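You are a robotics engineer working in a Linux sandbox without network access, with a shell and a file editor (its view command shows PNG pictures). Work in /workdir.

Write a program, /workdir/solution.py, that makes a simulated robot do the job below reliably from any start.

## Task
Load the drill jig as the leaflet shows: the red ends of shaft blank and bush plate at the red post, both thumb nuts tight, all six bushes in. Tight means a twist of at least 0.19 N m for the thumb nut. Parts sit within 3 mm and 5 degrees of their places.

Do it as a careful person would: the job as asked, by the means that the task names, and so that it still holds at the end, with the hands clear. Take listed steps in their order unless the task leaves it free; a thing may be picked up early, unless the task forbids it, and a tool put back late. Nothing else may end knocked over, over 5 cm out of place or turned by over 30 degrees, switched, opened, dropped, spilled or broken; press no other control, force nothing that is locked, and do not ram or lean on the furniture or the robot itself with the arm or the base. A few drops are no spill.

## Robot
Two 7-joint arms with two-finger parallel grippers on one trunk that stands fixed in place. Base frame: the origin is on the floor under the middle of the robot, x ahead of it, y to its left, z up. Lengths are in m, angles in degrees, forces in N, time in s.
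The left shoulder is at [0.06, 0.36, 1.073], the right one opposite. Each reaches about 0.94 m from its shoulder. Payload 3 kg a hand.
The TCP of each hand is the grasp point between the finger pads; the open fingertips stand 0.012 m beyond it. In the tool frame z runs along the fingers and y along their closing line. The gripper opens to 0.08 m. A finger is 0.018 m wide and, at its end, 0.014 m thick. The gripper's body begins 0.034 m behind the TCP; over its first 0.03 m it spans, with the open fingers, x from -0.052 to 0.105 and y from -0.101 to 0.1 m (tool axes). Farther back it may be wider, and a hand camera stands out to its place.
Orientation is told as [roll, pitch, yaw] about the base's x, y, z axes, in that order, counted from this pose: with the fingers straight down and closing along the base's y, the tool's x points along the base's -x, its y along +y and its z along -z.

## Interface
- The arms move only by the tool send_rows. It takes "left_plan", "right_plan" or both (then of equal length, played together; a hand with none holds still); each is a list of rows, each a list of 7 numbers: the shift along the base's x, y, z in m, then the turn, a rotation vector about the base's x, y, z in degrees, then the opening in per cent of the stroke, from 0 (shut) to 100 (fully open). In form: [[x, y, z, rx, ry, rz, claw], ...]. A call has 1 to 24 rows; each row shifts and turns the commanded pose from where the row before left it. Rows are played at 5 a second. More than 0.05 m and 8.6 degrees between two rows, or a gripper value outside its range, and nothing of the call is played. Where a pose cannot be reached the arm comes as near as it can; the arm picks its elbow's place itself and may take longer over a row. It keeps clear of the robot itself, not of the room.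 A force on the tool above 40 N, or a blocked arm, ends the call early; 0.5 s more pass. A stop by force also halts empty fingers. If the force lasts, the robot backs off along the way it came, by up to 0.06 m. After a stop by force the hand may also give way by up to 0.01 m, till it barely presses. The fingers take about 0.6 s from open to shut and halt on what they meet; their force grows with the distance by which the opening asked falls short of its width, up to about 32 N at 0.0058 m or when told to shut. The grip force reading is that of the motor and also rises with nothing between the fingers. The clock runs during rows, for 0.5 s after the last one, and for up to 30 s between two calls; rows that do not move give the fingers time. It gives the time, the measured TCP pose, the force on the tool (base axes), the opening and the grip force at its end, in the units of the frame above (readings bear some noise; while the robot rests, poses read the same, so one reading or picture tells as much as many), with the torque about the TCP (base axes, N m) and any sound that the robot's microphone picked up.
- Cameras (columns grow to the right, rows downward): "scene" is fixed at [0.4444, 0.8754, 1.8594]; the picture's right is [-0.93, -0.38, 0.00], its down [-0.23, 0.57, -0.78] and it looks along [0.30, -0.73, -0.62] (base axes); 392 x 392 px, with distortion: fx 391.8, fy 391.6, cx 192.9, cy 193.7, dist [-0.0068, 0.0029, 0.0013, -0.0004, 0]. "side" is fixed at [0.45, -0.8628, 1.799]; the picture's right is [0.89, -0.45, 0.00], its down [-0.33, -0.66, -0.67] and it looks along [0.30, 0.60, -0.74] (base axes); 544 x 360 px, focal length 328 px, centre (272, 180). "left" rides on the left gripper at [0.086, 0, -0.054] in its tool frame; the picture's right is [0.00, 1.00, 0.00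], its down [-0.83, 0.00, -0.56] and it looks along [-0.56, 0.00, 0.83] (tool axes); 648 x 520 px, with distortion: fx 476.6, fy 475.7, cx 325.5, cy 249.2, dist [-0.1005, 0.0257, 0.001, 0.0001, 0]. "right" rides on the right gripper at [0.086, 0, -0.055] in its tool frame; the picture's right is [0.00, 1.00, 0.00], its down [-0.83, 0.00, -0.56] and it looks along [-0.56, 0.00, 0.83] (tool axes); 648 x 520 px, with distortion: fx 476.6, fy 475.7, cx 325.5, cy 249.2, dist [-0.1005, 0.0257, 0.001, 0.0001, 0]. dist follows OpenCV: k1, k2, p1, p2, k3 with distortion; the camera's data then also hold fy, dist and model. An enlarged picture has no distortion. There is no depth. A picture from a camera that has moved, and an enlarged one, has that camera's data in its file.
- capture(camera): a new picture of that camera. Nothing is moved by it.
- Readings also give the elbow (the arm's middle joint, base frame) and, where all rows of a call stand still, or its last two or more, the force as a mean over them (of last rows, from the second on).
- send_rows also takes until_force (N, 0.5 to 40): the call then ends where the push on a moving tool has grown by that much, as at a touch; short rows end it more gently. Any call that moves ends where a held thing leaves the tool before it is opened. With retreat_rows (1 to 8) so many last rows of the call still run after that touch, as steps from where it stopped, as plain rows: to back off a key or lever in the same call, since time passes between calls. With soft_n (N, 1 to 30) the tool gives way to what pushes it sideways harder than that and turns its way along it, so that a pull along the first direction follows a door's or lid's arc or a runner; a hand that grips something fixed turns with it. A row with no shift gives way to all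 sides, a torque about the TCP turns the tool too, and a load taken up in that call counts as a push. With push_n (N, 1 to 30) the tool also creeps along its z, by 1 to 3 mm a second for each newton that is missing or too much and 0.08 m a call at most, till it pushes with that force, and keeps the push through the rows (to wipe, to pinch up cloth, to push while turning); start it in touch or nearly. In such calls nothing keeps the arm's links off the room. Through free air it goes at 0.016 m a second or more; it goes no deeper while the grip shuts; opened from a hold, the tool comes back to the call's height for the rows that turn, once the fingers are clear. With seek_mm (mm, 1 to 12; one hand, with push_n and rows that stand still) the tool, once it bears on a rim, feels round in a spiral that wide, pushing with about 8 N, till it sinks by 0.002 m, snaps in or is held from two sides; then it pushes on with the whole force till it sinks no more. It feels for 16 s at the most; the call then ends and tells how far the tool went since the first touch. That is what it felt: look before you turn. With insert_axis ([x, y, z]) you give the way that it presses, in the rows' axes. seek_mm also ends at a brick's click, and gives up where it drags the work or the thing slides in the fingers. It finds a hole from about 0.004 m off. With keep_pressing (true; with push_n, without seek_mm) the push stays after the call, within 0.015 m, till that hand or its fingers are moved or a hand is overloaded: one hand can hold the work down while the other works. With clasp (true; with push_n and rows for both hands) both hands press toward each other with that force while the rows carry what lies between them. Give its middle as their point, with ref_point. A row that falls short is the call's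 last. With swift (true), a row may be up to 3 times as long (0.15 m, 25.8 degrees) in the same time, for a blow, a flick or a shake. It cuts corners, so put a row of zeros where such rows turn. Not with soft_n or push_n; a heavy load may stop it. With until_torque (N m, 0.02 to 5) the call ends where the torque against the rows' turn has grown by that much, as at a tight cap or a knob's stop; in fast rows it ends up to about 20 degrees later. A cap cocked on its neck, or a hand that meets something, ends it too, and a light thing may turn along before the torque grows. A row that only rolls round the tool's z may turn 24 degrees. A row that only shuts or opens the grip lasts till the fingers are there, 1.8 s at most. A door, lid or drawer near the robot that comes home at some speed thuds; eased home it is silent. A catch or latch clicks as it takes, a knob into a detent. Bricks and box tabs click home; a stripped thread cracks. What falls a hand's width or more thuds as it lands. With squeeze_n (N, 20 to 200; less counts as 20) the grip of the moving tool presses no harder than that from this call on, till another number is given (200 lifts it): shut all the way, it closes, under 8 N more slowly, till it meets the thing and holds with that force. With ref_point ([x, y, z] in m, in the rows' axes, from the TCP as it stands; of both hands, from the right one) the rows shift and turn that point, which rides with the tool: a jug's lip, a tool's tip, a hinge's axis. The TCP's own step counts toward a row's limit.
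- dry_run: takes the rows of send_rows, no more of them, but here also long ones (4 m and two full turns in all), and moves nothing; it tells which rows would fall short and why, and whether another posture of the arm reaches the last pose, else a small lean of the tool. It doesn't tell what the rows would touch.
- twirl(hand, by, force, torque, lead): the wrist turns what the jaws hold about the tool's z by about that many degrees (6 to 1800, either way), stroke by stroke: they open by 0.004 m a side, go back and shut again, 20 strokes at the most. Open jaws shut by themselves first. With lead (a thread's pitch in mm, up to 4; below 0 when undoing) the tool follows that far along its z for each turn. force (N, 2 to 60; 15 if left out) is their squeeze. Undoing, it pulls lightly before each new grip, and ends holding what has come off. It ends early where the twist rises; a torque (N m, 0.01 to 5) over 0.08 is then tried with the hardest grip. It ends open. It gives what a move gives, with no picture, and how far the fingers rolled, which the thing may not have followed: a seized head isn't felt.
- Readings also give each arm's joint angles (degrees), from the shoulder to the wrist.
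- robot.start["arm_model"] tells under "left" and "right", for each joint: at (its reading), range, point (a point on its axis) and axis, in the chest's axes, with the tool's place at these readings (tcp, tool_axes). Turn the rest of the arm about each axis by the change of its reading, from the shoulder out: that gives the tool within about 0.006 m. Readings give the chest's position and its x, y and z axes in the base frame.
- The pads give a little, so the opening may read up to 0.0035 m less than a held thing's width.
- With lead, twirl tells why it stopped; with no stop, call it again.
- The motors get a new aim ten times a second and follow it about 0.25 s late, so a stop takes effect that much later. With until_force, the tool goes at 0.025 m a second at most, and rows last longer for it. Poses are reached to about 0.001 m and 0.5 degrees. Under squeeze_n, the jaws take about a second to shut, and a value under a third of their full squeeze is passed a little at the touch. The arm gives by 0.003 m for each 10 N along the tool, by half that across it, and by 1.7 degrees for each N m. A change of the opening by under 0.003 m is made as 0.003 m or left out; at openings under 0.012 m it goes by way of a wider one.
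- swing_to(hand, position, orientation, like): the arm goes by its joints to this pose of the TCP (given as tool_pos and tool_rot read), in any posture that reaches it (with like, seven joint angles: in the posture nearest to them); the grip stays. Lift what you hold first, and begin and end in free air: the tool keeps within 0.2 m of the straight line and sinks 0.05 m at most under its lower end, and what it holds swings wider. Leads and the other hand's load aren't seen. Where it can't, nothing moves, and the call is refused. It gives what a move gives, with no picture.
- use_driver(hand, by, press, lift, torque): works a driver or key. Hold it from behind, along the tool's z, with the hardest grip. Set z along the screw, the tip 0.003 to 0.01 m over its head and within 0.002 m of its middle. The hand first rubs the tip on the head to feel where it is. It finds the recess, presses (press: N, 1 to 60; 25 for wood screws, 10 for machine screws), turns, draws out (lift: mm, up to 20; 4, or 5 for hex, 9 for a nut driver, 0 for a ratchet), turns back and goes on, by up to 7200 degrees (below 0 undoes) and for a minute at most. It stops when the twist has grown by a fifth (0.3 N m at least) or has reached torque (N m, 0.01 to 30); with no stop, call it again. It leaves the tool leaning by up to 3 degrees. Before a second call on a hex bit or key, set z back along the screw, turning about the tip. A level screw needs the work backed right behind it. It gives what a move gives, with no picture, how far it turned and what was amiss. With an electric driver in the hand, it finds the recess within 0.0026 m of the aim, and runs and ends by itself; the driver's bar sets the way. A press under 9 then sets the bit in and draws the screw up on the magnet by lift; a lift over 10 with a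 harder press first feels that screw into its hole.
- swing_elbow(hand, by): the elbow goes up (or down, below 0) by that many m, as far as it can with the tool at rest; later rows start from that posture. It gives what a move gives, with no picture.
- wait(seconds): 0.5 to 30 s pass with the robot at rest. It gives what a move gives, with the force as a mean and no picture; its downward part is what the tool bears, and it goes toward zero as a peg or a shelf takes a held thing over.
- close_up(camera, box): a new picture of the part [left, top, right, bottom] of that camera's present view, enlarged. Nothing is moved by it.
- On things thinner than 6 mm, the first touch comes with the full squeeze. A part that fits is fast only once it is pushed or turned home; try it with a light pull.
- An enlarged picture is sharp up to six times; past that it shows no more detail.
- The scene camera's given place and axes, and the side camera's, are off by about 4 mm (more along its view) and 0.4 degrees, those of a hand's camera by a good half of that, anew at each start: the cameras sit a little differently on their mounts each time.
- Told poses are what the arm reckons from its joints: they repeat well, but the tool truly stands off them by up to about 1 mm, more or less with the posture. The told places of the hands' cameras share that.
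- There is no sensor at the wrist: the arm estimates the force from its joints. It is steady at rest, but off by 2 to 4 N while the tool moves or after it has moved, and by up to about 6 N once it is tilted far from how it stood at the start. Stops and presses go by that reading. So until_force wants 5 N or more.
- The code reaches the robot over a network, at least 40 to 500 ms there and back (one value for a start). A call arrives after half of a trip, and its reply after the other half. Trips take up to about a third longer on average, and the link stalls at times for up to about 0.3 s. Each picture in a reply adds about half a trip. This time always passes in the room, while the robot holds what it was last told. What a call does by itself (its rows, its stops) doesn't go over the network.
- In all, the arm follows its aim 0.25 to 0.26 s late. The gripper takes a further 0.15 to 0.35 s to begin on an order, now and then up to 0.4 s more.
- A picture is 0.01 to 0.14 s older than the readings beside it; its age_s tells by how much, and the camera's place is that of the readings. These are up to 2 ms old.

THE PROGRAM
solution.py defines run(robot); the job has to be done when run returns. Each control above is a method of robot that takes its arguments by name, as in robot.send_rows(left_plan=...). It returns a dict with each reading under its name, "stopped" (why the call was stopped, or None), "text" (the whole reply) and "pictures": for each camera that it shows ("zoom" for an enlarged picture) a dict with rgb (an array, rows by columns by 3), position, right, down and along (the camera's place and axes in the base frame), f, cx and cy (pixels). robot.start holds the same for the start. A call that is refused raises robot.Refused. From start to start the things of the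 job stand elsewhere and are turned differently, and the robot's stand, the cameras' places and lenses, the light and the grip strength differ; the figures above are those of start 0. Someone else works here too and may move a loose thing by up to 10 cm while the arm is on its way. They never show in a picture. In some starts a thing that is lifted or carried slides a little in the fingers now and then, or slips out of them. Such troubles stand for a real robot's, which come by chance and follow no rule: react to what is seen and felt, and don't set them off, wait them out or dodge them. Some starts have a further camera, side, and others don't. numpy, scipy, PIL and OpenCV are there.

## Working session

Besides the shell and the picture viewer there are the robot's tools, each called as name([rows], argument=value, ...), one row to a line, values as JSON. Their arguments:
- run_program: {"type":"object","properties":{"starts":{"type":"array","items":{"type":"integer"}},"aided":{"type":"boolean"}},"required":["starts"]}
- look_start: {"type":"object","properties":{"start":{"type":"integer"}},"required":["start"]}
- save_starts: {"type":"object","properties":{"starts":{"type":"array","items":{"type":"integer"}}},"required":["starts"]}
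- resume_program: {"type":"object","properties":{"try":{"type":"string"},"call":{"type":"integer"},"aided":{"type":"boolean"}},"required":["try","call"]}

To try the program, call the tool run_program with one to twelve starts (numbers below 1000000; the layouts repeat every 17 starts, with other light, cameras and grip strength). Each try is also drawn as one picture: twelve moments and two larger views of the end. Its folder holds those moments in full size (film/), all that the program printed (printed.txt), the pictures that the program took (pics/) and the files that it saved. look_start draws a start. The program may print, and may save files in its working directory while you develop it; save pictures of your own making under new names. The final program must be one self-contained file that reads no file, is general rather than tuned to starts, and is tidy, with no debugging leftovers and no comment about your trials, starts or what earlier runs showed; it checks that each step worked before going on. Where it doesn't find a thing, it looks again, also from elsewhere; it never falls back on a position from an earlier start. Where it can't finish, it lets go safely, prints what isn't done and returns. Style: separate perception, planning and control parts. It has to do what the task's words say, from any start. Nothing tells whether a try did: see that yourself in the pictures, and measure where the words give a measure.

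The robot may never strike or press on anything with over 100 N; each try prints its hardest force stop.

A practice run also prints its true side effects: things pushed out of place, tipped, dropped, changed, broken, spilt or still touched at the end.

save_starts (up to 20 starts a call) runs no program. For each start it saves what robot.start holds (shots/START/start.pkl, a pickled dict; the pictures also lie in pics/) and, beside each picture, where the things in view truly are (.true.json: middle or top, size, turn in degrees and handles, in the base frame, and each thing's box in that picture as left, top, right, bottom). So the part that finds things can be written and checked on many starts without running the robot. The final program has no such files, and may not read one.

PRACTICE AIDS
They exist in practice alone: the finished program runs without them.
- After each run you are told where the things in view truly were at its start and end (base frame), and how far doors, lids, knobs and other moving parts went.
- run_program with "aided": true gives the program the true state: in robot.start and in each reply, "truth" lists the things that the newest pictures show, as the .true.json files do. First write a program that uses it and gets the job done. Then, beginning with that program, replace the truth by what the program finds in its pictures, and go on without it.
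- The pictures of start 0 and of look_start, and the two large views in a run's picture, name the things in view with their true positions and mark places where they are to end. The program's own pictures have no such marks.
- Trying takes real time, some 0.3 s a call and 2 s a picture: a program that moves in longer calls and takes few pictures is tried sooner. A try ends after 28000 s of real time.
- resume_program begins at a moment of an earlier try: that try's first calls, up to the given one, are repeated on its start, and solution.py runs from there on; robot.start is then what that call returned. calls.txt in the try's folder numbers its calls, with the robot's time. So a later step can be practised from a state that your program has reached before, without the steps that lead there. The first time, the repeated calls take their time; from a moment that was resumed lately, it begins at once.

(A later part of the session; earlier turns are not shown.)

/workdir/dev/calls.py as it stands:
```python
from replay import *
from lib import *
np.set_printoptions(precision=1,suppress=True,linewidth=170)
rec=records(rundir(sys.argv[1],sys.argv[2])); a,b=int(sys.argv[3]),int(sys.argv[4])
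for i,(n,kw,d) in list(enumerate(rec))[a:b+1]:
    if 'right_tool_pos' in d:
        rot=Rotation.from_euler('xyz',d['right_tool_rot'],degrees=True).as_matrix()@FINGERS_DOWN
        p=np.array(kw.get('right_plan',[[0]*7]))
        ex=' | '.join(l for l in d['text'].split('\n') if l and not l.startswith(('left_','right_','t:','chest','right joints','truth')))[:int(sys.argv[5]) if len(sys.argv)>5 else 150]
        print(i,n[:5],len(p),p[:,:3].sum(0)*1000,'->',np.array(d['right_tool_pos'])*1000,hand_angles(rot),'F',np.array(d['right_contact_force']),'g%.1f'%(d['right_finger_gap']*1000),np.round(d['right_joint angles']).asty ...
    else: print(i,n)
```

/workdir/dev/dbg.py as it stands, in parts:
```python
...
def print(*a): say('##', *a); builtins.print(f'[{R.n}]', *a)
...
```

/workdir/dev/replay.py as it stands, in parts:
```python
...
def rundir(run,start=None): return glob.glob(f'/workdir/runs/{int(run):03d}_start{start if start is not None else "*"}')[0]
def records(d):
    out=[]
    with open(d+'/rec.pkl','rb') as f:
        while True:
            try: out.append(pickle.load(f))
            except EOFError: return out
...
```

```bash
cd /workdir && cat src/60_arm.py && cd dev && python3 calls.py 22 41 234 270 300
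```

```text
# ======================================================================================
# Control: the arm
# ======================================================================================

ROW_TIME, MOST_ROWS = 0.2, 24
STILL = [0.0] * 6


class Arm:
    """One arm: its last readings, the pose it was last told, and straight moves from there."""

    def __init__(self, robot, side):
        self.robot, self.side = robot, side
        self.take_over(robot.start)
        self.opening = min(self.gap, STROKE)
        shoulder = np.array(robot.start["chest position"]) + robot.start["arm_model"][side]["point"][0]
        self.reach = Reach(shoulder)

    def read(self, reply):
        rot = Rotation.from_euler("xyz", reply[self.side + "_tool_rot"], degrees=True).as_matrix()
        self.pose = Pose(reply[self.side + "_tool_pos"], rot @ FINGERS_DOWN)
        self.gap = reply[self.side + "_finger_gap"]
        self.joints = np.array(reply[self.side + "_joint angles"])
        self.stopped, self.text = reply["stopped"], reply["text"]

    def take_over(self, reply):
        """After a call that moved the arm by itself, go on from where it now stands."""
        self.read(reply)
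        self.aim = self.pose

    def is_at(self, goal, within=1.5 * MM, degrees=0.8):
        return norm(self.pose.pos - goal.pos) < within and angle_apart(self.pose, goal) < degrees

    def rows_to(self, goals, speed, turn_speed):
        """Rows through the goal poses, easing in and out of each leg."""
        rows, at = [], self.aim
        for goal in goals:
            start, swing = at, norm(self.reach.angles(goal) - self.reach.angles(at))
            places = [pose.pos for pose in self.reach.between(start, goal, np.linspace(0, 1, 21))]
            length = 20 * np.linalg.norm(np.diff(places, axis=0), axis=1).max()
            count = max(1, math.ceil(max(length / speed, swing / turn_speed) / ROW_TIME))
            pace = np.ones(count) if count < 2 else np.array([0.3, 0.7] + [1] * (count - 2) + [0.7, 0.3])
            for to in self.reach.between(start, goal, np.cumsum(pace) / pace.sum()):
                rows.append([*(to.pos - at.pos), *turn_vector(to.rot @ at.rot.T)])
                at = to
        return rows

    def play(self, rows, **options):
        """Play rows; False if the robot ended them early."""
        claw = float(np.clip(100 * self.opening / STROKE, 0, 100))
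        for part in np.array_split(np.array(rows, float), math.ceil(len(rows) / MOST_ROWS)):
            options[self.side + "_plan"] = [[*row, claw] for row in part.tolist()]
            self.read(self.robot.send_rows(**options))
            if self.stopped:
                self.aim = self.pose
                return False
        return True

    def move(self, *goals, speed=0.2, turn_speed=38.0, **options):
        """Go through the goal poses; False if stopped on the way."""
        done = self.play(self.rows_to(goals, speed, turn_speed) + [STILL], **options)
        self.aim = goals[-1] if done and self.is_at(goals[-1]) else self.pose
        return done

    def settle_at(self, goal, within=0.4 * MM, degrees=0.25, tries=4):
        """Go to a goal close by, and work off what the joints' friction leaves."""
        if not self.is_at(goal) and not self.move(goal, speed=0.05):
            return False
        for _ in range(tries):
            if self.is_at(goal, within, degrees):
                break
            shift, spin = goal.pos - self.pose.pos, turn_vector(goal.rot @ self.pose.rot.T)
            gain = 1.0 if norm(shift) > 1.5 * MM else 0.7
            if not self.play([[*(gain * shift), *(gain * spin)], STILL]):
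                return False
        self.aim = goal
        return True

    def set_gap(self, gap):
        self.opening = gap
        self.play([STILL] * 3)

    def feel_down(self, goal, force, speed=0.02):
        """Go to a goal below; False if something was met before."""
        return self.move(goal, speed=speed, until_force=force)

    def seek_hole(self, push):
        self.play([STILL] * 3, push_n=push, seek_mm=4, insert_axis=[0, 0, -1])
        self.aim = self.pose

    def twist(self, degrees):
        """Turn slowly about the vertical, with the hardest grip."""
        self.opening = 0.0
        self.play([STILL] * 3, squeeze_n=200)
        self.play([[0, 0, 0, 0, 0, degrees / MOST_ROWS]] * MOST_ROWS)
        self.aim = self.pose

    def twirl(self, degrees, torque, lead):
        """Screw on what the fingers stand round. Gives how far they rolled till it took that torque, or None."""
        reply = self.robot.twirl(hand=self.side, by=degrees, force=40, torque=torque, lead=lead / MM)
        self.take_over(reply)
        self.opening = self.gap
        return abs(reply["fingers rolled"]) if "torque asked" in self.text else None

    def raise_elbow(self):
        """Bring the elbow back over the wrist if it has drifted aside."""
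        if abs(self.joints[2]) > 30:
            self.read(self.robot.swing_elbow(hand=self.side, by=0.2))


234 twirl 1 [0 0 0] -> [ 671.7 -363.5  874.5] [-130.4   -0.4   -0.9] F [-0.8  1.1  0.7] g38.7 [ 23  29 -24 112  17  43 119] fingers rolled: 1060.0 | strokes: 7
235 send_ 2 [ 0.2 -0.2 -0.9] -> [ 671.8 -364.3  873.9] [-130.4    0.     0.1] F [ 0.2  2.1 -0.1] g38.7 [ 25  29 -26 113  19  42 118] 
236 send_ 2 [ 0.1  0.4 -0.2] -> [ 672.6 -364.   874.1] [-130.4   -0.     0.2] F [0.  1.7 0.1] g38.7 [ 27  29 -28 113  20  42 117] 
237 send_ 2 [-0.5  0.2 -0.3] -> [ 672.1 -363.8  872.6] [-130.4   -0.1    0.1] F [-0.2  1.2  0.6] g38.7 [ 27  30 -28 113  20  42 117] 
238 send_ 2 [-0.1  0.1  0.7] -> [ 671.2 -363.7  874.2] [-130.4   -0.1    0.2] F [0.  0.9 0.2] g38.7 [ 27  29 -28 113  20  42 117] 
239 send_ 2 [ 0.5 -0.  -0.4] -> [ 672.2 -363.7  873. ] [-130.4    0.3   -0.2] F [-1.   1.1 -0.7] g38.7 [ 26  29 -28 113  20  42 117] 
240 twirl 1 [0 0 0] -> [ 672.2 -363.1  870.1] [-131.1    0.4    0.3] F [0.1 0.4 1. ] g38.7 [ 23  29 -24 114  18  41 119] fingers rolled: 900.0 | strokes: 6
241 send_ 2 [-0.3 -0.6  3.5] -> [ 672.2 -363.3  872.9] [-131.1    0.1   -0. ] F [0.4 1.1 0.7] g38.7 [ 23  29 -24 113  17  42 119] 
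242 send_ 2 [-0.2 -0.3  0.5] -> [ 672.1 -363.3  874.1] [-131.1    0.1   -0. ] F [0.4 1.3 0.8] g38.7 [ 23  28 -24 113  17  42 119] 
243 send_ 2 [-0.1 -0.3 -0.3] -> [ 671.6 -364.2  873.9] [-131.1    0.1   -0. ] F [-0.3  0.8  1. ] g38.7 [ 25  29 -26 113  19  42 118] 
244 send_ 2 [ 0.2  0.3 -0.2] -> [ 671.6 -363.8  874.1] [-131.1    0.1   -0. ] F [0.1 1.  0.5] g38.7 [ 27  29 -28 113  20  42 118] 
245 send_ 2 [ 0.2  0.1 -0.3] -> [ 671.8 -363.8  872.9] [-131.1    0.1   -0.1] F [-0.4  1.1  0.6] g38.7 [ 29  30 -31 113  22  43 116] 
246 twirl 1 [0 0 0] -> [ 672.2 -364.1  871.6] [96.  -0.2  0.2] F [1.2 2.8 1.6] g38.7 [-15  27  15 113 -10  41 -90] fingers rolled: 733.0 | strokes: 8
247 send_ 2 [-0.3  0.4  2. ] -> [ 671.9 -362.6  873.6] [96.1  0.3  0.1] F [1.9 2.4 1.8] g38.7 [-14  27  15 113 -10  41 -89] 
248 send_ 2 [ 0.  -0.8  0. ] -> [ 671.9 -364.1  873.4] [96.  -0.2  0.2] F [1.8 2.2 1. ] g38.7 [-15  27  15 113 -10  41 -90] 
249 twirl 1 [0 0 0] -> [ 672.  -364.1  872.8] [92.3 -0.4  0. ] F [1.5 0.5 0.2] g38.7 [-14  27  14 114  -9  41 -87] fingers rolled: 784.0 | strokes: 8
250 send_ 2 [-0.1  0.3  0.6] -> [ 672.  -364.   872.8] [92.3  0.1  0. ] F [1.3 0.1 0.3] g38.7 [-14  27  14 114 -10  41 -86] 
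251 send_ 2 [-0.1  0.2  0.6] -> [ 672.2 -363.8  874.1] [92.3  0.1  0. ] F [ 1.2  0.4 -0.2] g38.7 [-14  27  14 114 -10  41 -86] 
252 send_ 2 [-0.2  0.1 -0.3] -> [ 672.2 -363.8  874. ] [92.3  0.1  0. ] F [ 1.2  0.2 -0.2] g38.7 [-14  27  14 114 -10  41 -86] 
253 twirl 1 [0 0 0] -> [ 671.7 -365.3  872.7] [-127.6    0.4   -0.3] F [-0.4 -0.2 -0.4] g39.1 [ 21  28 -23 113  17  42 116] fingers rolled: 940.0 | strokes: 6
254 send_ 2 [0.2 1.6 0.9] -> [ 672.5 -362.7  873.8] [-127.6    0.     0.1] F [-0.4 -0.8 -0.1] g39.1 [ 22  28 -23 113  16  41 117] 
255 send_ 2 [-0.4 -0.7 -0.1] -> [ 671.6 -364.   873.5] [-127.6    0.1    0.1] F [-0.1 -0.5 -0.2] g39.1 [ 22  28 -23 113  16  41 117] 
256 twirl 1 [0 0 0] -> [ 671.9 -363.4  873.2] [-89.    0.3   0. ] F [ 0.8 -0.3 -0.5] g39.8 [ 15  27 -16 114  11  41  81] fingers rolled: 742.0 | strokes: 6
257 send_ 2 [ 0.  -0.2  0.3] -> [ 671.9 -363.4  873.2] [-89.    0.3   0. ] F [ 0.7 -0.2 -0.5] g39.8 [ 15  27 -16 114  11  41  81] 
258 send_ 2 [ 0.  -0.2  0.3] -> [ 671.9 -363.3  873.2] [-89.   -0.2   0.1] F [ 0.5  0.4 -0.4] g39.8 [ 15  27 -16 114  11  41  82] 
259 send_ 2 [ 0.  -0.3  0.3] -> [ 672.1 -363.2  874.3] [-89.   -0.2   0.1] F [ 0.5  0.2 -0.4] g39.8 [ 15  27 -16 114  11  41  82] 
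260 send_ 2 [-0.1 -0.4 -0.5] -> [ 671.1 -364.4  873.6] [-89.   -0.2   0.1] F [0.3 0.9 0.1] g39.8 [ 15  27 -16 114  11  41  82] 
261 twirl 1 [0 0 0] -> [ 671.8 -363.7  873. ] [-128.4    0.8    0. ] F [ 1.9  0.8 -0.2] g39.0 [ 21  28 -22 114  17  41 117] fingers rolled: 760.0 | strokes: 5
262 send_ 2 [ 0.1 -0.   0.6] -> [ 671.8 -364.2  873.1] [-128.4    0.1    0. ] F [1.5 1.3 0.1] g39.0 [ 21  28 -23 113  16  41 118] 
263 send_ 2 [0.1 0.3 0.4] -> [ 671.8 -363.3  874. ] [-128.4    0.1    0. ] F [ 1.9  1.1 -0.3] g39.0 [ 23  28 -25 113  18  42 116] 
264 send_ 2 [ 0.1 -0.3 -0.3] -> [ 671.8 -363.5  873.9] [-128.4    0.1    0. ] F [ 1.7  0.6 -0.5] g39.0 [ 23  28 -25 113  18  42 117] 
265 twirl 1 [0 0 0] -> [ 671.5 -364.4  873.1] [-127.3   -0.3   -0.6] F [ 0.   1.3 -0.6] g38.9 [ 21  28 -23 113  16  42 116] fingers rolled: 900.0 | strokes: 6
266 send_ 2 [0.3 0.5 0.4] -> [ 671.5 -364.4  873.1] [-127.3   -0.2   -0.6] F [ 0.   1.2 -0.6] g38.9 [ 21  28 -23 113  16  42 116] 
267 send_ 2 [0.3 0.5 0.4] -> [ 671.8 -363.6  874.4] [-127.3   -0.2    0.1] F [-0.5  0.6 -0.4] g38.9 [ 22  28 -23 113  16  42 117] 
268 send_ 2 [ 0.1 -0.1 -0.5] -> [ 671.8 -363.6  872.9] [-127.3   -0.3    0.1] F [-0.1  0.9 -0.1] g38.9 [ 22  28 -23 113  16  42 117] 
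269 send_ 2 [ 0.1 -0.1  0.5] -> [ 671.8 -363.8  874.1] [-127.3    0.5    0.1] F [-0.4  0.9 -0.1] g38.9 [ 21  28 -23 114  16  41 116] 
270 send_ 3 [0. 0. 0.] -> [ 672.2 -364.   873.9] [-127.3    0.5    0.1] F [-0.1  0.9  0.3] g35.8 [ 21  28 -23 114  16  41 116] 
```

```bash
cd /workdir && ls runs | tail -12; ls runs/022* | head -30; cat dev/calls.py; cat dev/dbg.py; cat dev/drop.py
```

```text
021_start34
021_start36
021_start39
021_start40
021_start41
021_start43
022_start34
022_start36
022_start39
022_start40
022_start41
022_start43
runs/022_start34:
calls.txt
film
film.png
pics
printed.txt
rec.pkl
solution.py
trace.txt

runs/022_start36:
calls.txt
film
film.png
pics
printed.txt
rec.pkl
solution.py
st_155.pkl
st_226.pkl
st_276.pkl
st_444.pkl
trace.txt

runs/022_start39:
calls.txt
film
film.png
pics
printed.txt
from replay import *
from lib import *
np.set_printoptions(precision=1,suppress=True,linewidth=170)
rec=records(rundir(sys.argv[1],sys.argv[2])); a,b=int(sys.argv[3]),int(sys.argv[4])
for i,(n,kw,d) in list(enumerate(rec))[a:b+1]:
    if 'right_tool_pos' in d:
        rot=Rotation.from_euler('xyz',d['right_tool_rot'],degrees=True).as_matrix()@FINGERS_DOWN
        p=np.array(kw.get('right_plan',[[0]*7]))
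        ex=' | '.join(l for l in d['text'].split('\n') if l and not l.startswith(('left_','right_','t:','chest','right joints','truth')))[:int(sys.argv[5]) if len(sys.argv)>5 else 150]
        print(i,n[:5],len(p),p[:,:3].sum(0)*1000,'->',np.array(d['right_tool_pos'])*1000,hand_angles(rot),'F',np.array(d['right_contact_force']),'g%.1f'%(d['right_finger_gap']*1000),np.round(d['right_joint angles']).astype(int),ex)
    else: print(i,n)
import pickle, time, traceback, functools
np.set_printoptions(precision=1, suppress=True, linewidth=170)
class Rec:
    def __init__(s, robot, save=True):
        s._r = robot; s.Refused = robot.Refused; s.start = robot.start; s.n = 0; s.npic = 0; s.t = 0; s.truth = {}; s.last = robot.start
        s._f = open('rec.pkl', 'wb') if save else None
        s.out = open('trace.txt', 'w') if save else None
        s._dump('start', {}, robot.start)
    def _dump(s, name, kw, d):
        e = dict(d)
        if e.get('pictures'): e['pictures'] = {k: {a: b for a, b in p.items() if a != 'rgb'} for k, p in e['pictures'].items()}
        if s._f: pickle.dump((name, kw, e), s._f); s._f.flush()
        if d.get('truth'): s.now = d['truth']
        if 't' in d: s.t = d['t']; s.last = d
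    def __getattr__(s, name):
        f = getattr(s._r, name)
        def g(**kw):
            s.n += 1
            d = f(**kw); s._dump(name, kw, d)
            if d.get('pictures'): s.npic += 1
            if name in ('twirl',) or d.get('stopped') or kw.get('seek_mm') or 'sound' in d.get('text', '').lower() or 'heard' in d.get('text', '').lower():
                lines = [l for l in d['text'].split('\n') if l and not l.startswith(('left_', 'right_', 't:', 'chest', 'right joints', 'truth'))]
                say(name, {k: v for k, v in kw.items() if 'plan' not in k}, ' | '.join(lines).replace('the commanded pose now lies on the row\'s line, as far along as the tool got','').replace('the commanded pose is now the measured one','').replace('the force on the tool changed by as much as was asked','FORCE').replace('(right hand)','')[:200], 'z %.1f' % (d['right_tool_pos'][2] * 1000) if 'right_tool_pos' in d else '')
            return d
        return g
R = None
import builtins
def say(*a): builtins.print(f'[{R.n} p{R.npic} {R.t:.0f}s]', *a, flush=True, file=R.out)
def print(*a): say('##', *a); builtins.print(f'[{R.n}]', *a)
def ps(p): return f'{p.pos*1000} {Rotation.from_matrix(p.rot).as_euler("ZYX", degrees=True)}'
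import warnings; warnings.filterwarnings('ignore', message='Gimbal')
def ts(p): return f'{p.pos*1000} {hand_angles(p.rot)}'
def vs_truth(th):
    c = [t for t in getattr(R, 'now', []) if t['name'] == th.kind.name and 'centre' in t]
    if not c: return ''
    t = min(c, key=lambda t: norm(t['centre'] - th.middle))
    return f'err {(th.middle - t["centre"])*1000} tilt {t["tilt"]} yaw {t["yaw"]}'
def th_s(th): return 'None' if th is None else f'{th.kind.name} {th.middle*1000} up {th.pose.rot[2,2]:.2f} s{th.support:.2f} {vs_truth(th)}'
def tr_s(t):
    if t is None: return 'NONE'
    return 'c%.1f g%.1f sw%.0f firm %d seat %s room%.0f sh%.0f pick %s place %s tool %s' % (t.cost, t.grip.cost,t.grip.sweep*1000,  t.grip.firm, t.seat and round(t.seat.pos[0]*1000), t.room*1000, t.short*1000, np.round(hand_angles(t.pick.rot)), np.round(hand_angles((t.target@t.grip.tool).rot)), np.round(t.grip.tool.pos*1000, 1)[::2])
def trace(owner, name, after):
    f = owner[name] if isinstance(owner, dict) else getattr(owner, name)
    def g(*a, **k):
        t0 = time.process_time(); r = f(*a, **k); dt = time.process_time() - t0
        try:
            m = after(r, *a, **k)
            if m: say(name, m, f'({dt:.0f}s)' if dt > 3 else '')
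        except Exception: traceback.print_exc()
        return r
    if isinstance(owner, dict): owner[name] = g
    else: setattr(owner, name, g)
G = globals()
trace(G, 'locate_jig', lambda r, views, rough: r and ps(r.jig.pose) + f' mount {(views[0].camera.mount.pos-views[0].camera.told.pos)*1000}')
trace(Bench, 'recognise', lambda r, s, th, views: f'{th.kind.name} guess {th.mark*1000} -> {th_s(r)}' + (f' col {colour_share(r.kind, r.pose[None], views)[0]:.2f}' if r else ' ' + vs_truth(th)))
trace(Bench, 'remap', lambda r, s, views: f'{len(views)} views')
trace(Bench, 'correction', lambda r, s, *a: f'{(r(s.jig.pose.pos)-s.jig.pose.pos)*1000} yaw {heading(r.axis(0)):.2f}')
_ft = fit_thing
def fit_thing(kind, views, pose, *a, **k):
    r = _ft(kind, views, pose, *a, **k)
    if tuple(k.get('slack', ())) == (3, 3, 0.4, 0, 0, 4): say('again', len(views), th_s(r))
    return r
_co = Job.carry_out
def co(s, step, thing, t): say('PLAN', th_s(thing) + ' :: ' + tr_s(t)); return _co(s, step, thing, t)
Job.carry_out = co
trace(Hand, 'take', lambda r, s, *a: f'gap {s.load.gap*1000:.1f} hold {ps(s.load.hold)} joints {s.arm.joints}')
trace(G, 'fit_held', lambda r, kind, view, hold: r and f'{kind.name} moved {(r(kind.middle)-hold(kind.middle))*1000} {turn_vector(r.rot@hold.rot.T)} {vs_truth(Thing(kind, view.tool@r))}' or 'none')
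trace(Hand, 'insert', lambda r, s, *a: f'off goal {((s.arm.pose@s.load.hold).pos-r.pos)*1000} F {np.array(R.last["right_contact_force"])}')
trace(Hand, 'set_down', lambda r, s, target: ps(target))
trace(Hand, 'screw_down', lambda r, *a: str(r))
trace(Arm, 'twist', lambda r, s, *a, **k: f'{a} z {s.pose.pos[2]*1000:.1f} gap {s.gap*1000:.1f}')
trace(G, 'is_seated', lambda r, th, views, seat, *a: f'{r} {vs_truth(Thing(th.kind, seat))}')
_la = Job.look_for
def la(s, kind, views):
    if R.out:
        b = s.bench; c = s.hand.camera
        pickle.dump(dict(jig=(b.jig.pose.pos, b.jig.pose.rot), z=b.z, clutter=b.clutter, area=b.area, things=[(t.kind.name, t.pose.pos, t.pose.rot, t.seated) for t in b.things if t is not b.jig], mount=(c.mount.pos, c.mount.rot)), open(f'st_{R.n}.pkl', 'wb')) if b.surveys else None
    return _la(s, kind, views)
Job.look_for = la
def run(robot, save=True):
    global R, JOB
    R = Rec(robot, save)
    try:
        JOB = Job(R); JOB.run()
    except Exception:
        if not save: raise
        say(traceback.format_exc()); builtins.print('CRASH', traceback.format_exc()[-300:])
    say('end, cpu %.0f' % time.process_time())
import random
DROP_P = {VEE: 0.6, SHAFT: 0.6, PLATE: 0.6, NUT: 0.4, BUSH: 0.25}
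DROP_MOST = {VEE: 3, SHAFT: 2, PLATE: 2, NUT: 2, BUSH: 3}
class D: left = None; rnd = None; done = {}
_take = Hand.take
def take(s, thing, transfer):
    D.rnd = D.rnd or random.Random(int(abs(s.arm.pose.pos[0]) * 1e7) + DROP_SEED)
    k = thing.kind
    D.left = D.rnd.randint(3, 42) if D.rnd.random() < DROP_P[k] and D.done.get(k, 0) < DROP_MOST[k] else None
    return _take(s, thing, transfer)
Hand.take = take
_play = Arm.play
def play(s, rows, **o):
    load = s.side == 'right' and JOB.hand.load
    if not load or D.left is None or 'push_n' in o or s.opening > 0: return _play(s, rows, **o)
    if D.left >= len(rows): D.left -= len(rows); return _play(s, rows, **o)
    k, D.left = D.left, None
    while k > 20:
        _play(s, rows[:10], **o); rows, k = rows[10:], k - 10
    rows = (list(rows) + [STILL] * 3)[:k + 3]; wide = min(100, 100 * (load.gap + 5 * MM) / STROKE)
    s.read(s.robot.send_rows(right_plan=[[*map(float, r), 0.0 if i < k else wide] for i, r in enumerate(rows)], **o))
    s.read(s.robot.send_rows(right_plan=[STILL + [wide]] * 3 + [[0, 0, 0.012, 0, 0, 0, wide]] * 3 + [STILL + [0.0]] * 4))
    D.done[load.thing.kind] = D.done.get(load.thing.kind, 0) + 1
    s.aim = s.pose; s.stopped = 'drop'
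    say('DROP', load.thing.kind.name, (s.pose @ load.hold)(load.thing.kind.middle) * 1000, f'gap {s.gap*1000:.1f}')
    return False
Arm.play = play
DROP_SEED = 0
```

```bash
cd /workdir && cat src/80_job.py src/40_bench.py
```

```text
# ======================================================================================
# The job
# ======================================================================================

BENCH_HEIGHT = 0.8
PARKED_LEFT = Pose([0.38, 0.45, 1.2], hand_rot(0))
OVERVIEWS = ((0.58, -0.27), (0.62, -0.08), (0.62, -0.46), (0.74, -0.27), (0.46, -0.2))
# Views of the bench round the jig: the place looked at, from the jig's middle; yaw, tilt and distance.
SURVEY = ((-0.04, -0.22, 0, 22, 0.32), (-0.04, -0.10, 90, 5, 0.26), (-0.02, -0.20, 180, 10, 0.30),
          (-0.05, 0.0, 180, 34, 0.30), (0.0, 0.10, 180, 10, 0.28), (0.0, 0.24, 180, 12, 0.28),
          (-0.04, 0.07, 90, 10, 0.24), (-0.04, 0.06, 0, 0, 0.26), (-0.03, 0.26, 0, 0, 0.30),
          (-0.04, 0.31, -65, 20, 0.30), (0.0, 0.30, -90, 12, 0.26), (-0.04, 0.20, -65, 34, 0.30),
          (-0.04, -0.08, -85, 5, 0.24))
SPARE_ATTEMPTS = 7


class Job:
    def __init__(self, robot):
        self.robot, self.hand = robot, Hand(robot)
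        self.open_seats = {step.kind: list(step.seats) for step in STEPS}
        self.looks_round, self.lost_at, self.faults = 0, {}, []

    @property
    def bench(self):
        return self.hand.bench

    # ---- finding the things

    def find_jig(self):
        grid = Grid((0.3, -0.7), (1.0, 0.2), 3 * MM)
        for x, y in OVERVIEWS:
            self.hand.go_to_see(np.array([x, y, BENCH_HEIGHT]), 0, 22, 0.52)
            found = match_pattern(JIG, [self.hand.look()], grid, BENCH_HEIGHT, 1)
            if found and found[0][1] > 0.82:
                return found[0][0]
        raise Setback("the jig is not to be seen")

    def survey_views(self, jig_place):
        """Views all round the jig; each further survey looks from somewhere else."""
        *shift, more_yaw = np.sin(np.array([2.4, 1.3, 4.0]) * self.looks_round) * [0.025, 0.025, 20]
        self.looks_round += 1
        self.hand.arm.opening, views = STROKE, []
        for dx, dy, yaw, tilt, distance in SURVEY:
            if self.hand.go_to_see(jig_place + [*np.add(shift, (dx, dy)), 10 * MM], yaw + more_yaw, tilt, distance):
                views.append(self.hand.look())
        return views

    def survey(self):
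        """Map the bench, and find each part that isn't known yet."""
        if self.bench is None:
            rough = self.find_jig()
            views = self.survey_views(rough.pos)
            self.hand.bench = locate_jig(views, rough)
            if self.bench is None:
                raise Setback("the jig can't be measured")
        else:
            views = self.survey_views(self.bench.jig.pose.pos)
        self.bench.remap(views)
        for kind in self.open_seats:
            if self.missing(kind):
                self.look_for(kind, views)
        self.bench.surveys += 1

    def missing(self, kind):
        return len(self.bench.loose(kind)) < len(self.open_seats[kind])

    def look_for(self, kind, views):
        """Examine the likely places in turn; if a thing of this kind was lost, those nearest to it first."""
        candidates = self.bench.candidates(kind, views)
        if kind in self.lost_at:
            candidates = sorted(candidates, key=lambda candidate: norm((candidate.mark - self.lost_at[kind])[:2]))
        for candidate in candidates:
            self.examine(candidate, views)
            if not self.missing(kind):
                return

    def examine(self, candidate, wide_views=()):
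        """Note the thing, if it lies about there. A small one needs close views, a long one those of a survey."""
        kind, bench = candidate.kind, self.bench
        if all(norm((thing.middle - candidate.middle)[:2]) > 10 * MM for thing in bench.loose(kind)):
            views = self.hand.views_of(kind, candidate.pose) if kind in SMALL_KINDS else wide_views
            thing = views and bench.recognise(candidate, views)
            if thing:
                bench.add(thing)

    def next_thing(self, kind, failures):
        """The loose thing of this kind to go on with: one that lies on its side first, a troublesome one last."""
        def rank(thing):
            troubles = sum(norm(thing.middle - pose.pos) < 25 * MM for pose in failures)
            return troubles, thing.upright, -thing.middle[2] if kind is BUSH else self.bench.distance_to_jig(thing)

        for _ in range(2):
            if not self.bench.loose(kind):
                self.survey()
        if not self.bench.loose(kind):
            raise Setback(f"no {kind.name} is to be seen")
        return min(self.bench.loose(kind), key=rank)

    # ---- the steps

    def sits_in(self, thing, seat):
        """Whether the thing is seen in its seat, from where the hand stands or else from nearby."""
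        hand = self.hand
        return (is_seated(thing, [hand.look_round(thing.kind, seat)], seat, self.bench)
                or is_seated(thing, hand.views_of(thing.kind, seat), seat, self.bench))

    def seat_one(self, step, thing, transfer):
        hand = self.hand
        seat = hand.insert(step)
        tight = step.kind is NUT and hand.screw_down(seat)
        if hand.load:
            hand.let_go()
        hand.rise()
        if not self.sits_in(thing, seat):
            if not tight:
                raise Setback(f"the {step.kind.name} doesn't sit in its place")
            self.faults.append("a thumb nut is tight but doesn't seem to be down")
        elif step.kind is NUT and not tight:
            self.faults.append("a thumb nut is not tight")
        self.note_seated(thing, transfer.seat)

    def note_seated(self, thing, seat):
        thing.pose, thing.seated = self.bench.jig.pose @ seat, True
        self.open_seats[thing.kind].remove(seat)

    def carry_out(self, step, thing, transfer):
        self.hand.take(thing, transfer)
        if transfer.seat is None:
            self.hand.set_down(transfer.target)
            self.look_again(thing)
        else:
            self.seat_one(step, thing, transfer)
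        self.hand.arm.raise_elbow()

    def attempt(self, step, thing, transfer):
        """Carry out a transfer. After a setback, get the hand free and empty, look again, and give False."""
        hand = self.hand
        try:
            self.carry_out(step, thing, transfer)
            return True
        except Setback as setback:
            print(f"Setback: {setback}.")
        try:
            hand.rise(25 * MM)
            if hand.load:
                hand.set_down(hand.planner(thing).place_for(hand.load))
        except Setback as setback:
            print(f"Setback: {setback}.")
        if hand.load:
            raise Setback(f"the {step.kind.name} can't be put down")
        self.look_again(thing)
        return False

    def look_again(self, thing):
        """Forget where a thing is, and look for it where it was last, then all round."""
        self.bench.things = [other for other in self.bench.things if other is not thing]
        self.lost_at[thing.kind], known = thing.mark, len(self.bench.things)
        self.examine(self.bench.fallen(thing))
        if len(self.bench.things) == known:
            self.survey()

    def clear_tight_places(self, step):
        """Move aside, while the jig is still low, those of a later step's things that it would hem in."""
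        for _ in range(3):
            moves = ((thing, self.hand.planner(thing).early_move(step)) for thing in self.bench.loose(step.kind))
            if all(self.attempt(step, thing, move) for thing, move in moves if move):
                return

    def do_step(self, step):
        """Fill the step's seats."""
        seats, failures = self.open_seats[step.kind], []
        for _ in range(2 * len(seats) + SPARE_ATTEMPTS):
            thing = self.next_thing(step.kind, failures)
            seat = self.bench.seat_of(thing, seats)
            transfer = None if seat else self.hand.planner(thing).next_move(step, seats, failures)
            if seat:
                self.note_seated(thing, seat)
            elif transfer is None:
                print(f"Setback: the hand has no room at the {step.kind.name}.")
                failures.append(Pose(thing.middle))
                self.bench.things.remove(thing)
                self.survey()
            elif not self.attempt(step, thing, transfer):
                failures.append(transfer.pick)
            if not seats:
                return
        raise Setback(f"too many attempts at the {step.kind.name} have failed")

    def clear_off(self):
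        hand = self.hand
        if hand.load:
            hand.arm.feel_down(hand.arm.pose.shifted(-0.2 * Z), 6.0)
            hand.let_go()
        hand.arm.move(hand.arm.aim.shifted(max(BENCH_HEIGHT + 0.28 - hand.arm.aim.pos[2], 0) * Z))

    def run(self):
        try:
            Arm(self.robot, "left").move(PARKED_LEFT)
            self.survey()
            if any(map(self.missing, self.open_seats)):
                self.survey()
            for step in STEPS:
                if step.kind in (NUT, BUSH):
                    self.clear_tight_places(step)
            for step in STEPS:
                self.do_step(step)
        except (Setback, self.robot.Refused) as trouble:
            print(f"Stopped: {trouble}.")
        self.clear_off()
        self.faults += [f"{len(seats)} x {kind.name} not in place" for kind, seats in self.open_seats.items() if seats]
        print("Not done: " + "; ".join(self.faults) + "." if self.faults else "The jig is loaded.")


def run(robot):
    Job(robot).run()


class Bench:
    """What stands on the bench: the things that are known by shape, and the heights of all else."""

    def __init__(self, jig, z):
        self.jig, self.z = jig, z
        self.grid = Grid(jig.middle - [0.28, 0.44, 0], jig.middle + [0.24, 0.5, 0])
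        self.things, self.surveys = [jig], 0
        self.clutter = np.zeros(self.grid.shape, np.float32)
        self.area = np.ones(self.grid.shape, bool)

    def heights_of(self, things):
        heights = np.zeros(self.grid.shape, np.float32)
        for thing in things:
            points = thing.pose(thing.kind.skin)
            np.maximum.at(heights, self.grid.cells_of(points), points[:, 2] - self.z)
        return heights

    def heights(self, without=None):
        return np.maximum(self.clutter, self.heights_of(t for t in self.things if t is not without))

    def outline(self, things, margin):
        return grown(self.heights_of(things), margin) > 0

    def loose(self, kind):
        return [thing for thing in self.things if thing.kind is kind and not thing.seated]

    def add(self, thing):
        """Know a thing by its shape from now on, and no longer as clutter."""
        self.things.append(thing)
        self.clutter[self.outline([thing], 6 * MM)] = 0
        lone = ndimage.grey_opening(self.clutter, size=(5, 5))
        np.copyto(self.clutter, lone, where=self.outline([thing], 14 * MM))
        on_cradle = thing.kind is SHAFT and abs(thing.middle[2] - self.z - SHAFT.rests[0][1]) < 3 * MM
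        if on_cradle and not self.loose(CRADLE):
            self.add(Thing(CRADLE, Pose([*thing.middle[:2], self.z], thing.pose.rot)))

    def remap(self, views):
        """Take in the views of a survey: the heights, the roller stand and the rack."""
        heights, area = carve_heights(views, self.grid, self.z)
        if self.surveys:
            self.clutter = np.minimum(self.clutter, heights)
        else:
            self.clutter, self.area, self.things = heights, area, []
            self.add(self.jig)
            for pose, _ in match_pattern(STAND, views, self.grid, self.z, 1):
                self.add(Thing(STAND, pose))
        for pose, _ in match_pattern(RACK, views, self.grid, self.z, 1):
            self.things = [thing for thing in self.things if thing.kind is not RACK]
            self.add(fit_thing(RACK, views, pose))

    def floor_under(self, place):
        """The height of the bench, or of the flat thing that lies on it, at a place."""
        floors = self.heights_of(thing for thing in self.things if thing.kind in (JIG, RACK, STAND, PLATE))
        return self.z + floors[self.grid.cells_of(place)]

    def fallen(self, thing):
        """The thing on the floor right under where it was."""
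        height = self.floor_under(thing.middle) + thing.kind.rests[0][1]
        return Thing(thing.kind, thing.pose.shifted(min(height - thing.middle[2], 0) * Z))

    def hidden_by_others(self, thing=None):
        """A test of which points the other known things hide from an eye."""
        tops = self.z + self.heights_of(other for other in self.things if other is not thing)

        def hidden(eye, points):
            rays = points[:, None] + unit(eye - points)[:, None] * np.arange(2, 90, 2)[:, None] * MM
            return np.any(tops[self.grid.cells_of(rays)] > rays[..., 2], axis=1)
        return hidden

    def candidates(self, kind, views):
        """The unexplained places that look like this kind of thing: as it usually lies, then any other way."""
        tall = ndimage.grey_opening(self.clutter, size=(15, 15)) > 50 * MM
        taken = tall | self.outline([thing for thing in self.things if thing.kind is not RACK], 3 * MM)
        for pose, _ in match_pattern(kind, views, self.grid, self.z, 16 if kind is BUSH else 6):
            cell = self.grid.cells_of(pose.pos)
            if self.area[cell] and not (taken[cell] and kind in SMALL_KINDS):
                yield Thing(kind, self.first_guess(kind, pose))
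        known = self.heights_of(self.things)
        floors, ceilings = grown(known, 2 * MM) + 1 * MM, grown(known, 14 * MM) + kind.size + 5 * MM
        alike = self.outline([thing for thing in self.things if thing.kind is kind], 0)
        floors[ndimage.binary_dilation(tall | alike | ~self.area, iterations=3)] = math.inf
        for spot in mark_spots(kind, views, self.grid, self.z, floors, ceilings):
            yield Thing(kind, Pose(spot - LOOKS[kind].mark))

    def first_guess(self, kind, pose):
        rise = kind.rests[0][1] - kind.middle[2]
        in_rack = kind is BUSH and self.floor_under(pose.pos) > self.z + 10 * MM
        return pose.shifted((rise + in_rack * (RACK_HEIGHT - SHANK_LENGTH)) * Z)

    def ways_to_rest(self, thing):
        """Lists of poses that a thing seen roughly here may have, the likelier lists first."""
        kind, place = thing.kind, np.array([*thing.middle[:2], self.z])
        seats = [self.jig.pose @ seat for step in STEPS if step.kind is kind for seat in step.seats]
        yield [seat for seat in seats if norm((seat(LOOKS[kind].mark) - thing.mark)[:2]) < 20 * MM]
        if kind not in SMALL_KINDS:
            for _, height in kind.rests:
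                yield [Pose(place + (height - kind.middle[2]) * Z, level_axes(thing.pose))]
            return
        floor = self.floor_under(place)
        if kind is BUSH and floor > self.z + 10 * MM:
            yield [Pose([*place[:2], floor - SHANK_LENGTH])]
        for rest in kind.rests:
            yield resting_poses(kind, rest, np.array([*place[:2], floor]))

    def ways_to_fall(self, thing, views, draws):
        """Poses at random in which a thing with its mark about here could lie on or lean against the others."""
        kind = thing.kind
        count, kept = (1000, 250) if kind in SMALL_KINDS else (20000, 80)
        leans = {VEE: (90, 180), SHAFT: (25, 0), PLATE: (20, 60)}.get(kind, (180, 0))
        rots = Rotation.from_euler("ZYX", draws.uniform(-1, 1, (count, 3)) * [180, *leans], degrees=True).as_matrix()
        poses = Pose(thing.mark + draws.normal(0, 4.5 * MM, (count, 3)) - rots @ LOOKS[kind].mark, rots)
        points = poses.each(few_points(kind))
        sunk = self.z + self.heights_of(self.things)[self.grid.cells_of(points)] - points[..., 2]
        poses.pos[:, 2] += np.quantile(sunk, 0.97, axis=1)
        shares = colour_share(kind, poses, views) if kind is not BUSH else np.zeros(count)
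        return [poses[index] for index in np.argsort(-shares)[:kept]]

    def could_be(self, fit, views):
        """Whether a fit has its kind's colours, and is neither sunk into the bench nor a known thing over again."""
        kind = fit.kind
        return (all(norm(other.middle - fit.middle) > 12 * MM for other in self.things if other.kind is kind)
                and fit.pose(kind.skin)[:, 2].min() > self.z - 3 * MM
                and colour_share(kind, fit.pose[None], views)[0] > LOOKS[kind].least_share)

    def fits_of(self, kind, poses, views, **options):
        hidden = self.hidden_by_others()
        fits = [fit_thing(kind, views, pose, hidden=hidden, **options) for pose in poses]
        return [fit for fit in fits if fit.support > 0.2 and self.could_be(fit, views)]

    def tumbled_fits(self, thing, views):
        """Fits that are free to lean any way: from many poses at random, then from more round the best."""
        kind, draws = thing.kind, np.random.default_rng(self.surveys)
        slack = np.array({SHAFT: (5, 5, 5, 0, 3, 3), PLATE: (5, 5, 5, 15, 3, 3)}.get(kind, (5, 5, 5, 15, 15, 15)))
        poses, fits = self.ways_to_fall(thing, views, draws), []
        for reaches_mm in ((7, 5, 3, 2, 1.2, 0.8, 0.5), (4, 3, 2, 1.2, 0.8, 0.5), (2, 1.2, 0.8, 0.5)):
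            fits += self.fits_of(kind, poses, views, reaches_mm=reaches_mm, slack=slack)
            fits.sort(key=support_of, reverse=True)
            poses = [nudged(fit.pose, draws.normal(0, 0.5, 6) * in_si(slack), level_axes(fit.pose), fit.middle)
                     for fit in fits[:8] for _ in range(5)]
        return fits

    def recognise(self, thing, views):
        """The best fit to the views of a thing that was seen roughly here, or None if it isn't there."""
        kind, fits = thing.kind, []
        for poses in self.ways_to_rest(thing):
            fits += self.fits_of(kind, poses, views)
            if any(fit.support > LOOKS[kind].least_support + SURE_BY for fit in fits):
                break
        else:
            to_beat = max(map(support_of, fits), default=0) + 0.08
            fits += [fit for fit in self.tumbled_fits(thing, views) if fit.support > to_beat]
        return max((fit for fit in fits if fit.support > LOOKS[kind].least_support), key=support_of, default=None)

    def correction(self, view):
        """The small shift that takes the jig to where this view shows it: the arm errs with its posture."""
        plates = [thing for thing in self.things if thing.kind is PLATE and thing.seated]
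        base = plates[0] if plates else self.jig
        hidden = self.hidden_by_others(base) if not plates else None
        seen = fit_thing(base.kind, [view], base.pose, (2, 1.2, 0.8, 0.5), (0.7, 0.7, 0.5, 0, 0, 0.15), hidden)
        return seen.pose @ base.pose.inverse() if seen.support > 0.3 else Pose(0 * Z)

    def seat_of(self, thing, seats):
        """The seat that a thing has come to lie in, if any. A nut has yet to be tightened."""
        for seat, spin in product(seats, thing.kind.spins if thing.kind is not NUT else ()):
            pose = self.jig.pose @ seat @ Pose(0 * Z, turn(Z, spin))
            if norm(pose.pos - thing.pose.pos) < 1.5 * MM and angle_between(pose.axis(2), thing.pose.axis(2)) < 3:
                if thing.kind.spins is ANY_SPIN or angle_apart(pose, thing.pose) < 3:
                    return seat
        return None

    def distance_to_jig(self, thing):
        x, y, _ = abs(self.jig.pose.local(thing.middle))
        return math.hypot(max(x - POST_X, 0), y)


def locate_jig(views, rough):
    """Measure the jig and the bench's level, and calibrate the camera on the way. None if that fails."""
    grid = Grid(rough.pos - [0.1, 0.16, 0], rough.pos + [0.06, 0.16, 0])
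    z = bench_level(views, grid, rough.pos[2] + np.arange(-24, 25, 3) * MM)
    grid, slack = Grid(rough.pos - [0.26, 0.3, 0], rough.pos + [0.12, 0.3, 0]), (10, 10, 10, 0, 0, 3)
    bodies = [Body(kind.edges, pose, slack) for kind in (JIG, PLATE) for pose, _ in match_pattern(kind, views, grid, z, 1)]
    if not bodies or bodies[0].edges is not JIG.edges:
        return None
    jig, guess = bodies[0], bodies[0].pose
    fit_bodies(views, bodies, (6, 5, 4, 3, 2, 1.2, 0.8, 0.5), calibrate=True)
    starts = [jig.pose] + [Pose([*guess.pos[:2], jig.pose.pos[2]], turn(Z, yaw) @ guess.rot) for yaw in (-2, 0, 2)]
    jig.pose = max((fit_thing(JIG, views, pose) for pose in starts), key=lambda fit: fit.support).pose
    fit_bodies(views, bodies, (2, 1.2, 0.8, 0.5), calibrate=True)
    return Bench(Thing(JIG, jig.pose, seated=True), jig.pose.pos[2]) if jig.support > 0.4 else None


def is_seated(thing, views, seat, bench):
    """Whether the views show the thing well within the tolerance of this seat."""
    fit = fit_thing(thing.kind, views, seat, (2, 1.2, 0.8, 0.5), (0.6, 0.6, 1.5, 1, 1, 1), bench.hidden_by_others(thing))
    return fit.support > 0.42 and norm(fit.middle - seat(thing.kind.middle)) < 2 * MM and angle_apart(fit.pose, seat) < 3
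```

```bash
cd /workdir/dev && cat > q2.py <<'EOF'
from replay import *
import sys
rec=records(rundir(sys.argv[1],sys.argv[2]))
for i,(n,kw,d) in enumerate(rec):
    if n=='twirl':
        print(i,kw, 't',d['t'], 'ff', d['right_finger_force'], 'T', d['right_wrist_torque'], 'z', d['right_tool_pos'][2])
        if len(sys.argv)>3: print('   ', ' | '.join(l for l in d['text'].split('\n') if l and not l.startswith(('left_','right_','t:','chest','right joints','truth')))[:600])
EOF
python3 q2.py 22 41 x; python3 q2.py 22 43 x; tail -40 ../runs/022_start41/printed.txt | cut -c1-250
```

```text
234 {'hand': 'right', 'by': 1500, 'force': 40, 'torque': 0.3, 'lead': 1.25} t 549.1 ff 0.1 T [-0.08, -0.19, 0.14] z 0.8745
    fingers rolled: 1060.0 | strokes: 7
240 {'hand': 'right', 'by': 1500, 'force': 40, 'torque': 0.3, 'lead': 1.25} t 617.1 ff 0.1 T [-0.02, -0.08, -0.06] z 0.8701
    fingers rolled: 900.0 | strokes: 6
246 {'hand': 'right', 'by': 1500, 'force': 40, 'torque': 0.3, 'lead': 1.25} t 700.5 ff 0.0 T [-0.32, 0.16, 0.19] z 0.8716
    fingers rolled: 733.0 | strokes: 8
249 {'hand': 'right', 'by': 1500, 'force': 40, 'torque': 0.3, 'lead': 1.25} t 775.0 ff 0.0 T [0.18, 0.1, 0.22] z 0.8728
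    fingers rolled: 784.0 | strokes: 8
253 {'hand': 'right', 'by': 1500, 'force': 40, 'torque': 0.3, 'lead': 1.25} t 840.6 ff 0.1 T [0.08, -0.12, 0.01] z 0.8727
    fingers rolled: 940.0 | strokes: 6
256 {'hand': 'right', 'by': 1500, 'force': 40, 'torque': 0.3, 'lead': 1.25} t 910.4 ff 0.0 T [0.07, 0.07, 0.2] z 0.8732
    fingers rolled: 742.0 | strokes: 6
261 {'hand': 'right', 'by': 1500, 'force': 40, 'torque': 0.3, 'lead': 1.25} t 974.0 ff 0.0 T [-0.03, 0.16, 0.06] z 0.873
    fingers rolled: 760.0 | strokes: 5
265 {'hand': 'right', 'by': 1500, 'force': 40, 'torque': 0.3, 'lead': 1.25} t 1044.2 ff 0.0 T [-0.18, 0.1, 0.13] z 0.8731
    fingers rolled: 900.0 | strokes: 6
293 {'hand': 'right', 'by': 1500, 'force': 40, 'torque': 0.3, 'lead': 1.25} t 1149.7 ff 0.1 T [-0.23, 0.07, 0.16] z 0.8743
    fingers rolled: 1050.0 | strokes: 7
295 {'hand': 'right', 'by': 1500, 'force': 40, 'torque': 0.3, 'lead': 1.25} t 1213.7 ff 0.1 T [-0.2, 0.18, 0.12] z 0.8698
    fingers rolled: 900.0 | strokes: 6
297 {'hand': 'right', 'by': 1500, 'force': 40, 'torque': 0.3, 'lead': 1.25} t 1277.8 ff 0.0 T [-0.09, 0.28, 0.23] z 0.872
    fingers rolled: 650.0 | strokes: 6
300 {'hand': 'right', 'by': 1500, 'force': 40, 'torque': 0.3, 'lead': 1.25} t 1340.0 ff 0.0 T [-0.03, 0.02, 0.24] z 0.8722
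    fingers rolled: 850.0 | strokes: 7
303 {'hand': 'right', 'by': 1500, 'force': 40, 'torque': 0.3, 'lead': 1.25} t 1410.1 ff 0.0 T [0.22, 0.08, 0.2] z 0.8728
    fingers rolled: 900.0 | strokes: 6
308 {'hand': 'right', 'by': 1500, 'force': 40, 'torque': 0.3, 'lead': 1.25} t 1479.6 ff 0.0 T [-0.12, -0.05, 0.17] z 0.8716
    fingers rolled: 900.0 | strokes: 6
310 {'hand': 'right', 'by': 1500, 'force': 40, 'torque': 0.3, 'lead': 1.25} t 1556.1 ff 0.1 T [-0.15, 0.14, 0.19] z 0.8729
    fingers rolled: 779.0 | strokes: 7
313 {'hand': 'right', 'by': 1500, 'force': 40, 'torque': 0.3, 'lead': 1.25} t 1619.4 ff 0.2 T [-0.3, 0.0, 0.11] z 0.8726
    fingers rolled: 850.0 | strokes: 6
353 {'hand': 'right', 'by': 1500, 'force': 40, 'torque': 0.3, 'lead': 1.25} t 801.1 ff 0.0 T [-0.17, 0.09, 0.21] z 0.874
    fingers rolled: 970.0 | strokes: 6
356 {'hand': 'right', 'by': 1500, 'force': 40, 'torque': 0.3, 'lead': 1.25} t 865.8 ff 0.1 T [-0.37, 0.21, 0.12] z 0.8713
    fingers rolled: 910.0 | strokes: 6
359 {'hand': 'right', 'by': 1500, 'force': 40, 'torque': 0.3, 'lead': 1.25} t 903.6 ff 0.1 T [-0.31, 0.03, 0.06] z 0.8724
    fingers rolled: 286.0 | strokes: 4 | stopped: the twist at the wrist rose to the torque asked for
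369 {'hand': 'right', 'by': 1500, 'force': 40, 'torque': 0.3, 'lead': 1.25} t 941.8 ff 0.1 T [-0.02, 0.17, 0.18] z 0.8736
    fingers rolled: 22.0 | strokes: 2 | stopped: the twist at the wrist rose to the torque asked for
386 {'hand': 'right', 'by': 1500, 'force': 40, 'torque': 0.3, 'lead': 1.25} t 1037.2 ff 0.0 T [-0.01, -0.09, 0.15] z 0.8748
    fingers rolled: 1050.0 | strokes: 7
388 {'hand': 'right', 'by': 1500, 'force': 40, 'torque': 0.3, 'lead': 1.25} t 1100.6 ff 0.0 T [-0.43, 0.29, 0.08] z 0.8703
    fingers rolled: 900.0 | strokes: 6
394 {'hand': 'right', 'by': 1500, 'force': 40, 'torque': 0.3, 'lead': 1.25} t 1141.5 ff 0.1 T [-0.2, 0.01, 0.16] z 0.8729
    fingers rolled: 235.0 | strokes: 4 | stopped: the twist at the wrist rose to the torque asked for
401 {'hand': 'right', 'by': 1500, 'force': 40, 'torque': 0.3, 'lead': 1.25} t 1166.1 ff 0.1 T [-0.44, -0.05, 0.11] z 0.8733
    fingers rolled: 1.0 | strokes: 2 | stopped: the twist at the wrist rose to the torque asked for
[100] Setback: the vee block slipped out of the fingers.
[122] Setback: the vee block slipped out of the fingers.
[140] Setback: the shaft blank slipped out of the fingers.
[466] Not done: a thumb nut is not tight; a thumb nut is not tight.
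```

```bash
cd /workdir/dev && cat > q3.py <<'EOF'
from replay import *
import glob, os, numpy as np
for d in sorted(glob.glob('../runs/0*_start*')):
    if not os.path.exists(d+'/rec.pkl'): continue
    if int(os.path.basename(d)[:3])<12: continue
    try: rec=records(d)
    except Exception as e: continue
    ff=[x[2].get('right_finger_force',0) for x in rec]
    tw=[(round(x[2]['fingers rolled']), 'T' if 'torque asked' in x[2]['text'] else '-') for x in rec if x[0]=='twirl']
    print(os.path.basename(d), 'maxff %.0f'%max(ff), ' '.join(f'{a}{b}' for a,b in tw))
EOF
python3 q3.py
```

```text
017_start0 maxff 33 1040- 940- 208T 1110- 900- 135T
017_start2 maxff 28 1130- 900- 163T 1100- 900- 234T
017_start6 maxff 39 
017_start7 maxff 0 
018_start1 maxff 0 
018_start3 maxff 43 1070- 900- 209T 1070- 900- 209T
018_start4 maxff 0 
018_start5 maxff 45 1060- 930- 184T 1070- 900- 209T
018_start6 maxff 40 1100- 890- 184T 1070- 890- 209T
018_start7 maxff 0 
018_start8 maxff 0 
019_start1 maxff 38 1090- 900- 184T 1070- 900- 208T 1T 1T 2T
019_start13 maxff 24 1040- 930- 451T 1040- 900- 256T
019_start14 maxff 43 1090- 900- 184T 1060- 900- 209T 2T
019_start15 maxff 46 1070- 900- 208T 1040- 900- 234T 21T
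019_start3 maxff 43 1100- 900- 184T 1T 17T 1070- 900- 209T
019_start4 maxff 32 
019_start7 maxff 33 1060- 900- 209T 1060- 900- 216T
019_start8 maxff 36 1070- 900- 209T 1040- 900- 234T
020_start1 maxff 38 1060- 900- 209T 21T 1030- 900- 260T 0T
020_start10 maxff 34 1050- 900- 293T 21T 1060- 900- 260T 2T
020_start11 maxff 30 
020_start12 maxff 38 1070- 900- 209T 21T 1040- 900- 245T 1T
020_start13 maxff 24 
020_start14 maxff 43 1040- 930- 208T 1T 1040- 900- 234T 1T
020_start15 maxff 46 1070- 900- 209T 0T 1040- 900- 234T 1T
020_start16 maxff 45 1060- 900- 209T 2T 1020- 910- 235T 1T
020_start3 maxff 43 1070- 900- 209T 2T 1060- 900- 209T 22T
020_start4 maxff 31 
020_start5 maxff 45 1090- 900- 184T 1T 1040- 900- 234T 1T
020_start9 maxff 41 1030- 910- 245T 17T 1080- 900- 209T 1T
021_start34 maxff 0 
021_start36 maxff 0 
021_start39 maxff 0 
021_start40 maxff 0 
021_start41 maxff 24 
021_start43 maxff 0 
022_start34 maxff 45 1020- 890- 260T 17T 1040- 890- 235T 0T
022_start36 maxff 37 1030- 900- 249T 1T 1060- 900- 209T 2T
022_start39 maxff 41 1090- 900- 184T 1T 1040- 900- 235T 1T
022_start40 maxff 35 1070- 900- 259T 2T 1070- 890- 209T 2T
022_start41 maxff 24 1060- 900- 733- 784- 940- 742- 760- 900- 1050- 900- 650- 850- 900- 900- 779- 850-
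022_start43 maxff 38 970- 910- 286T 22T 1050- 900- 235T 1T
```

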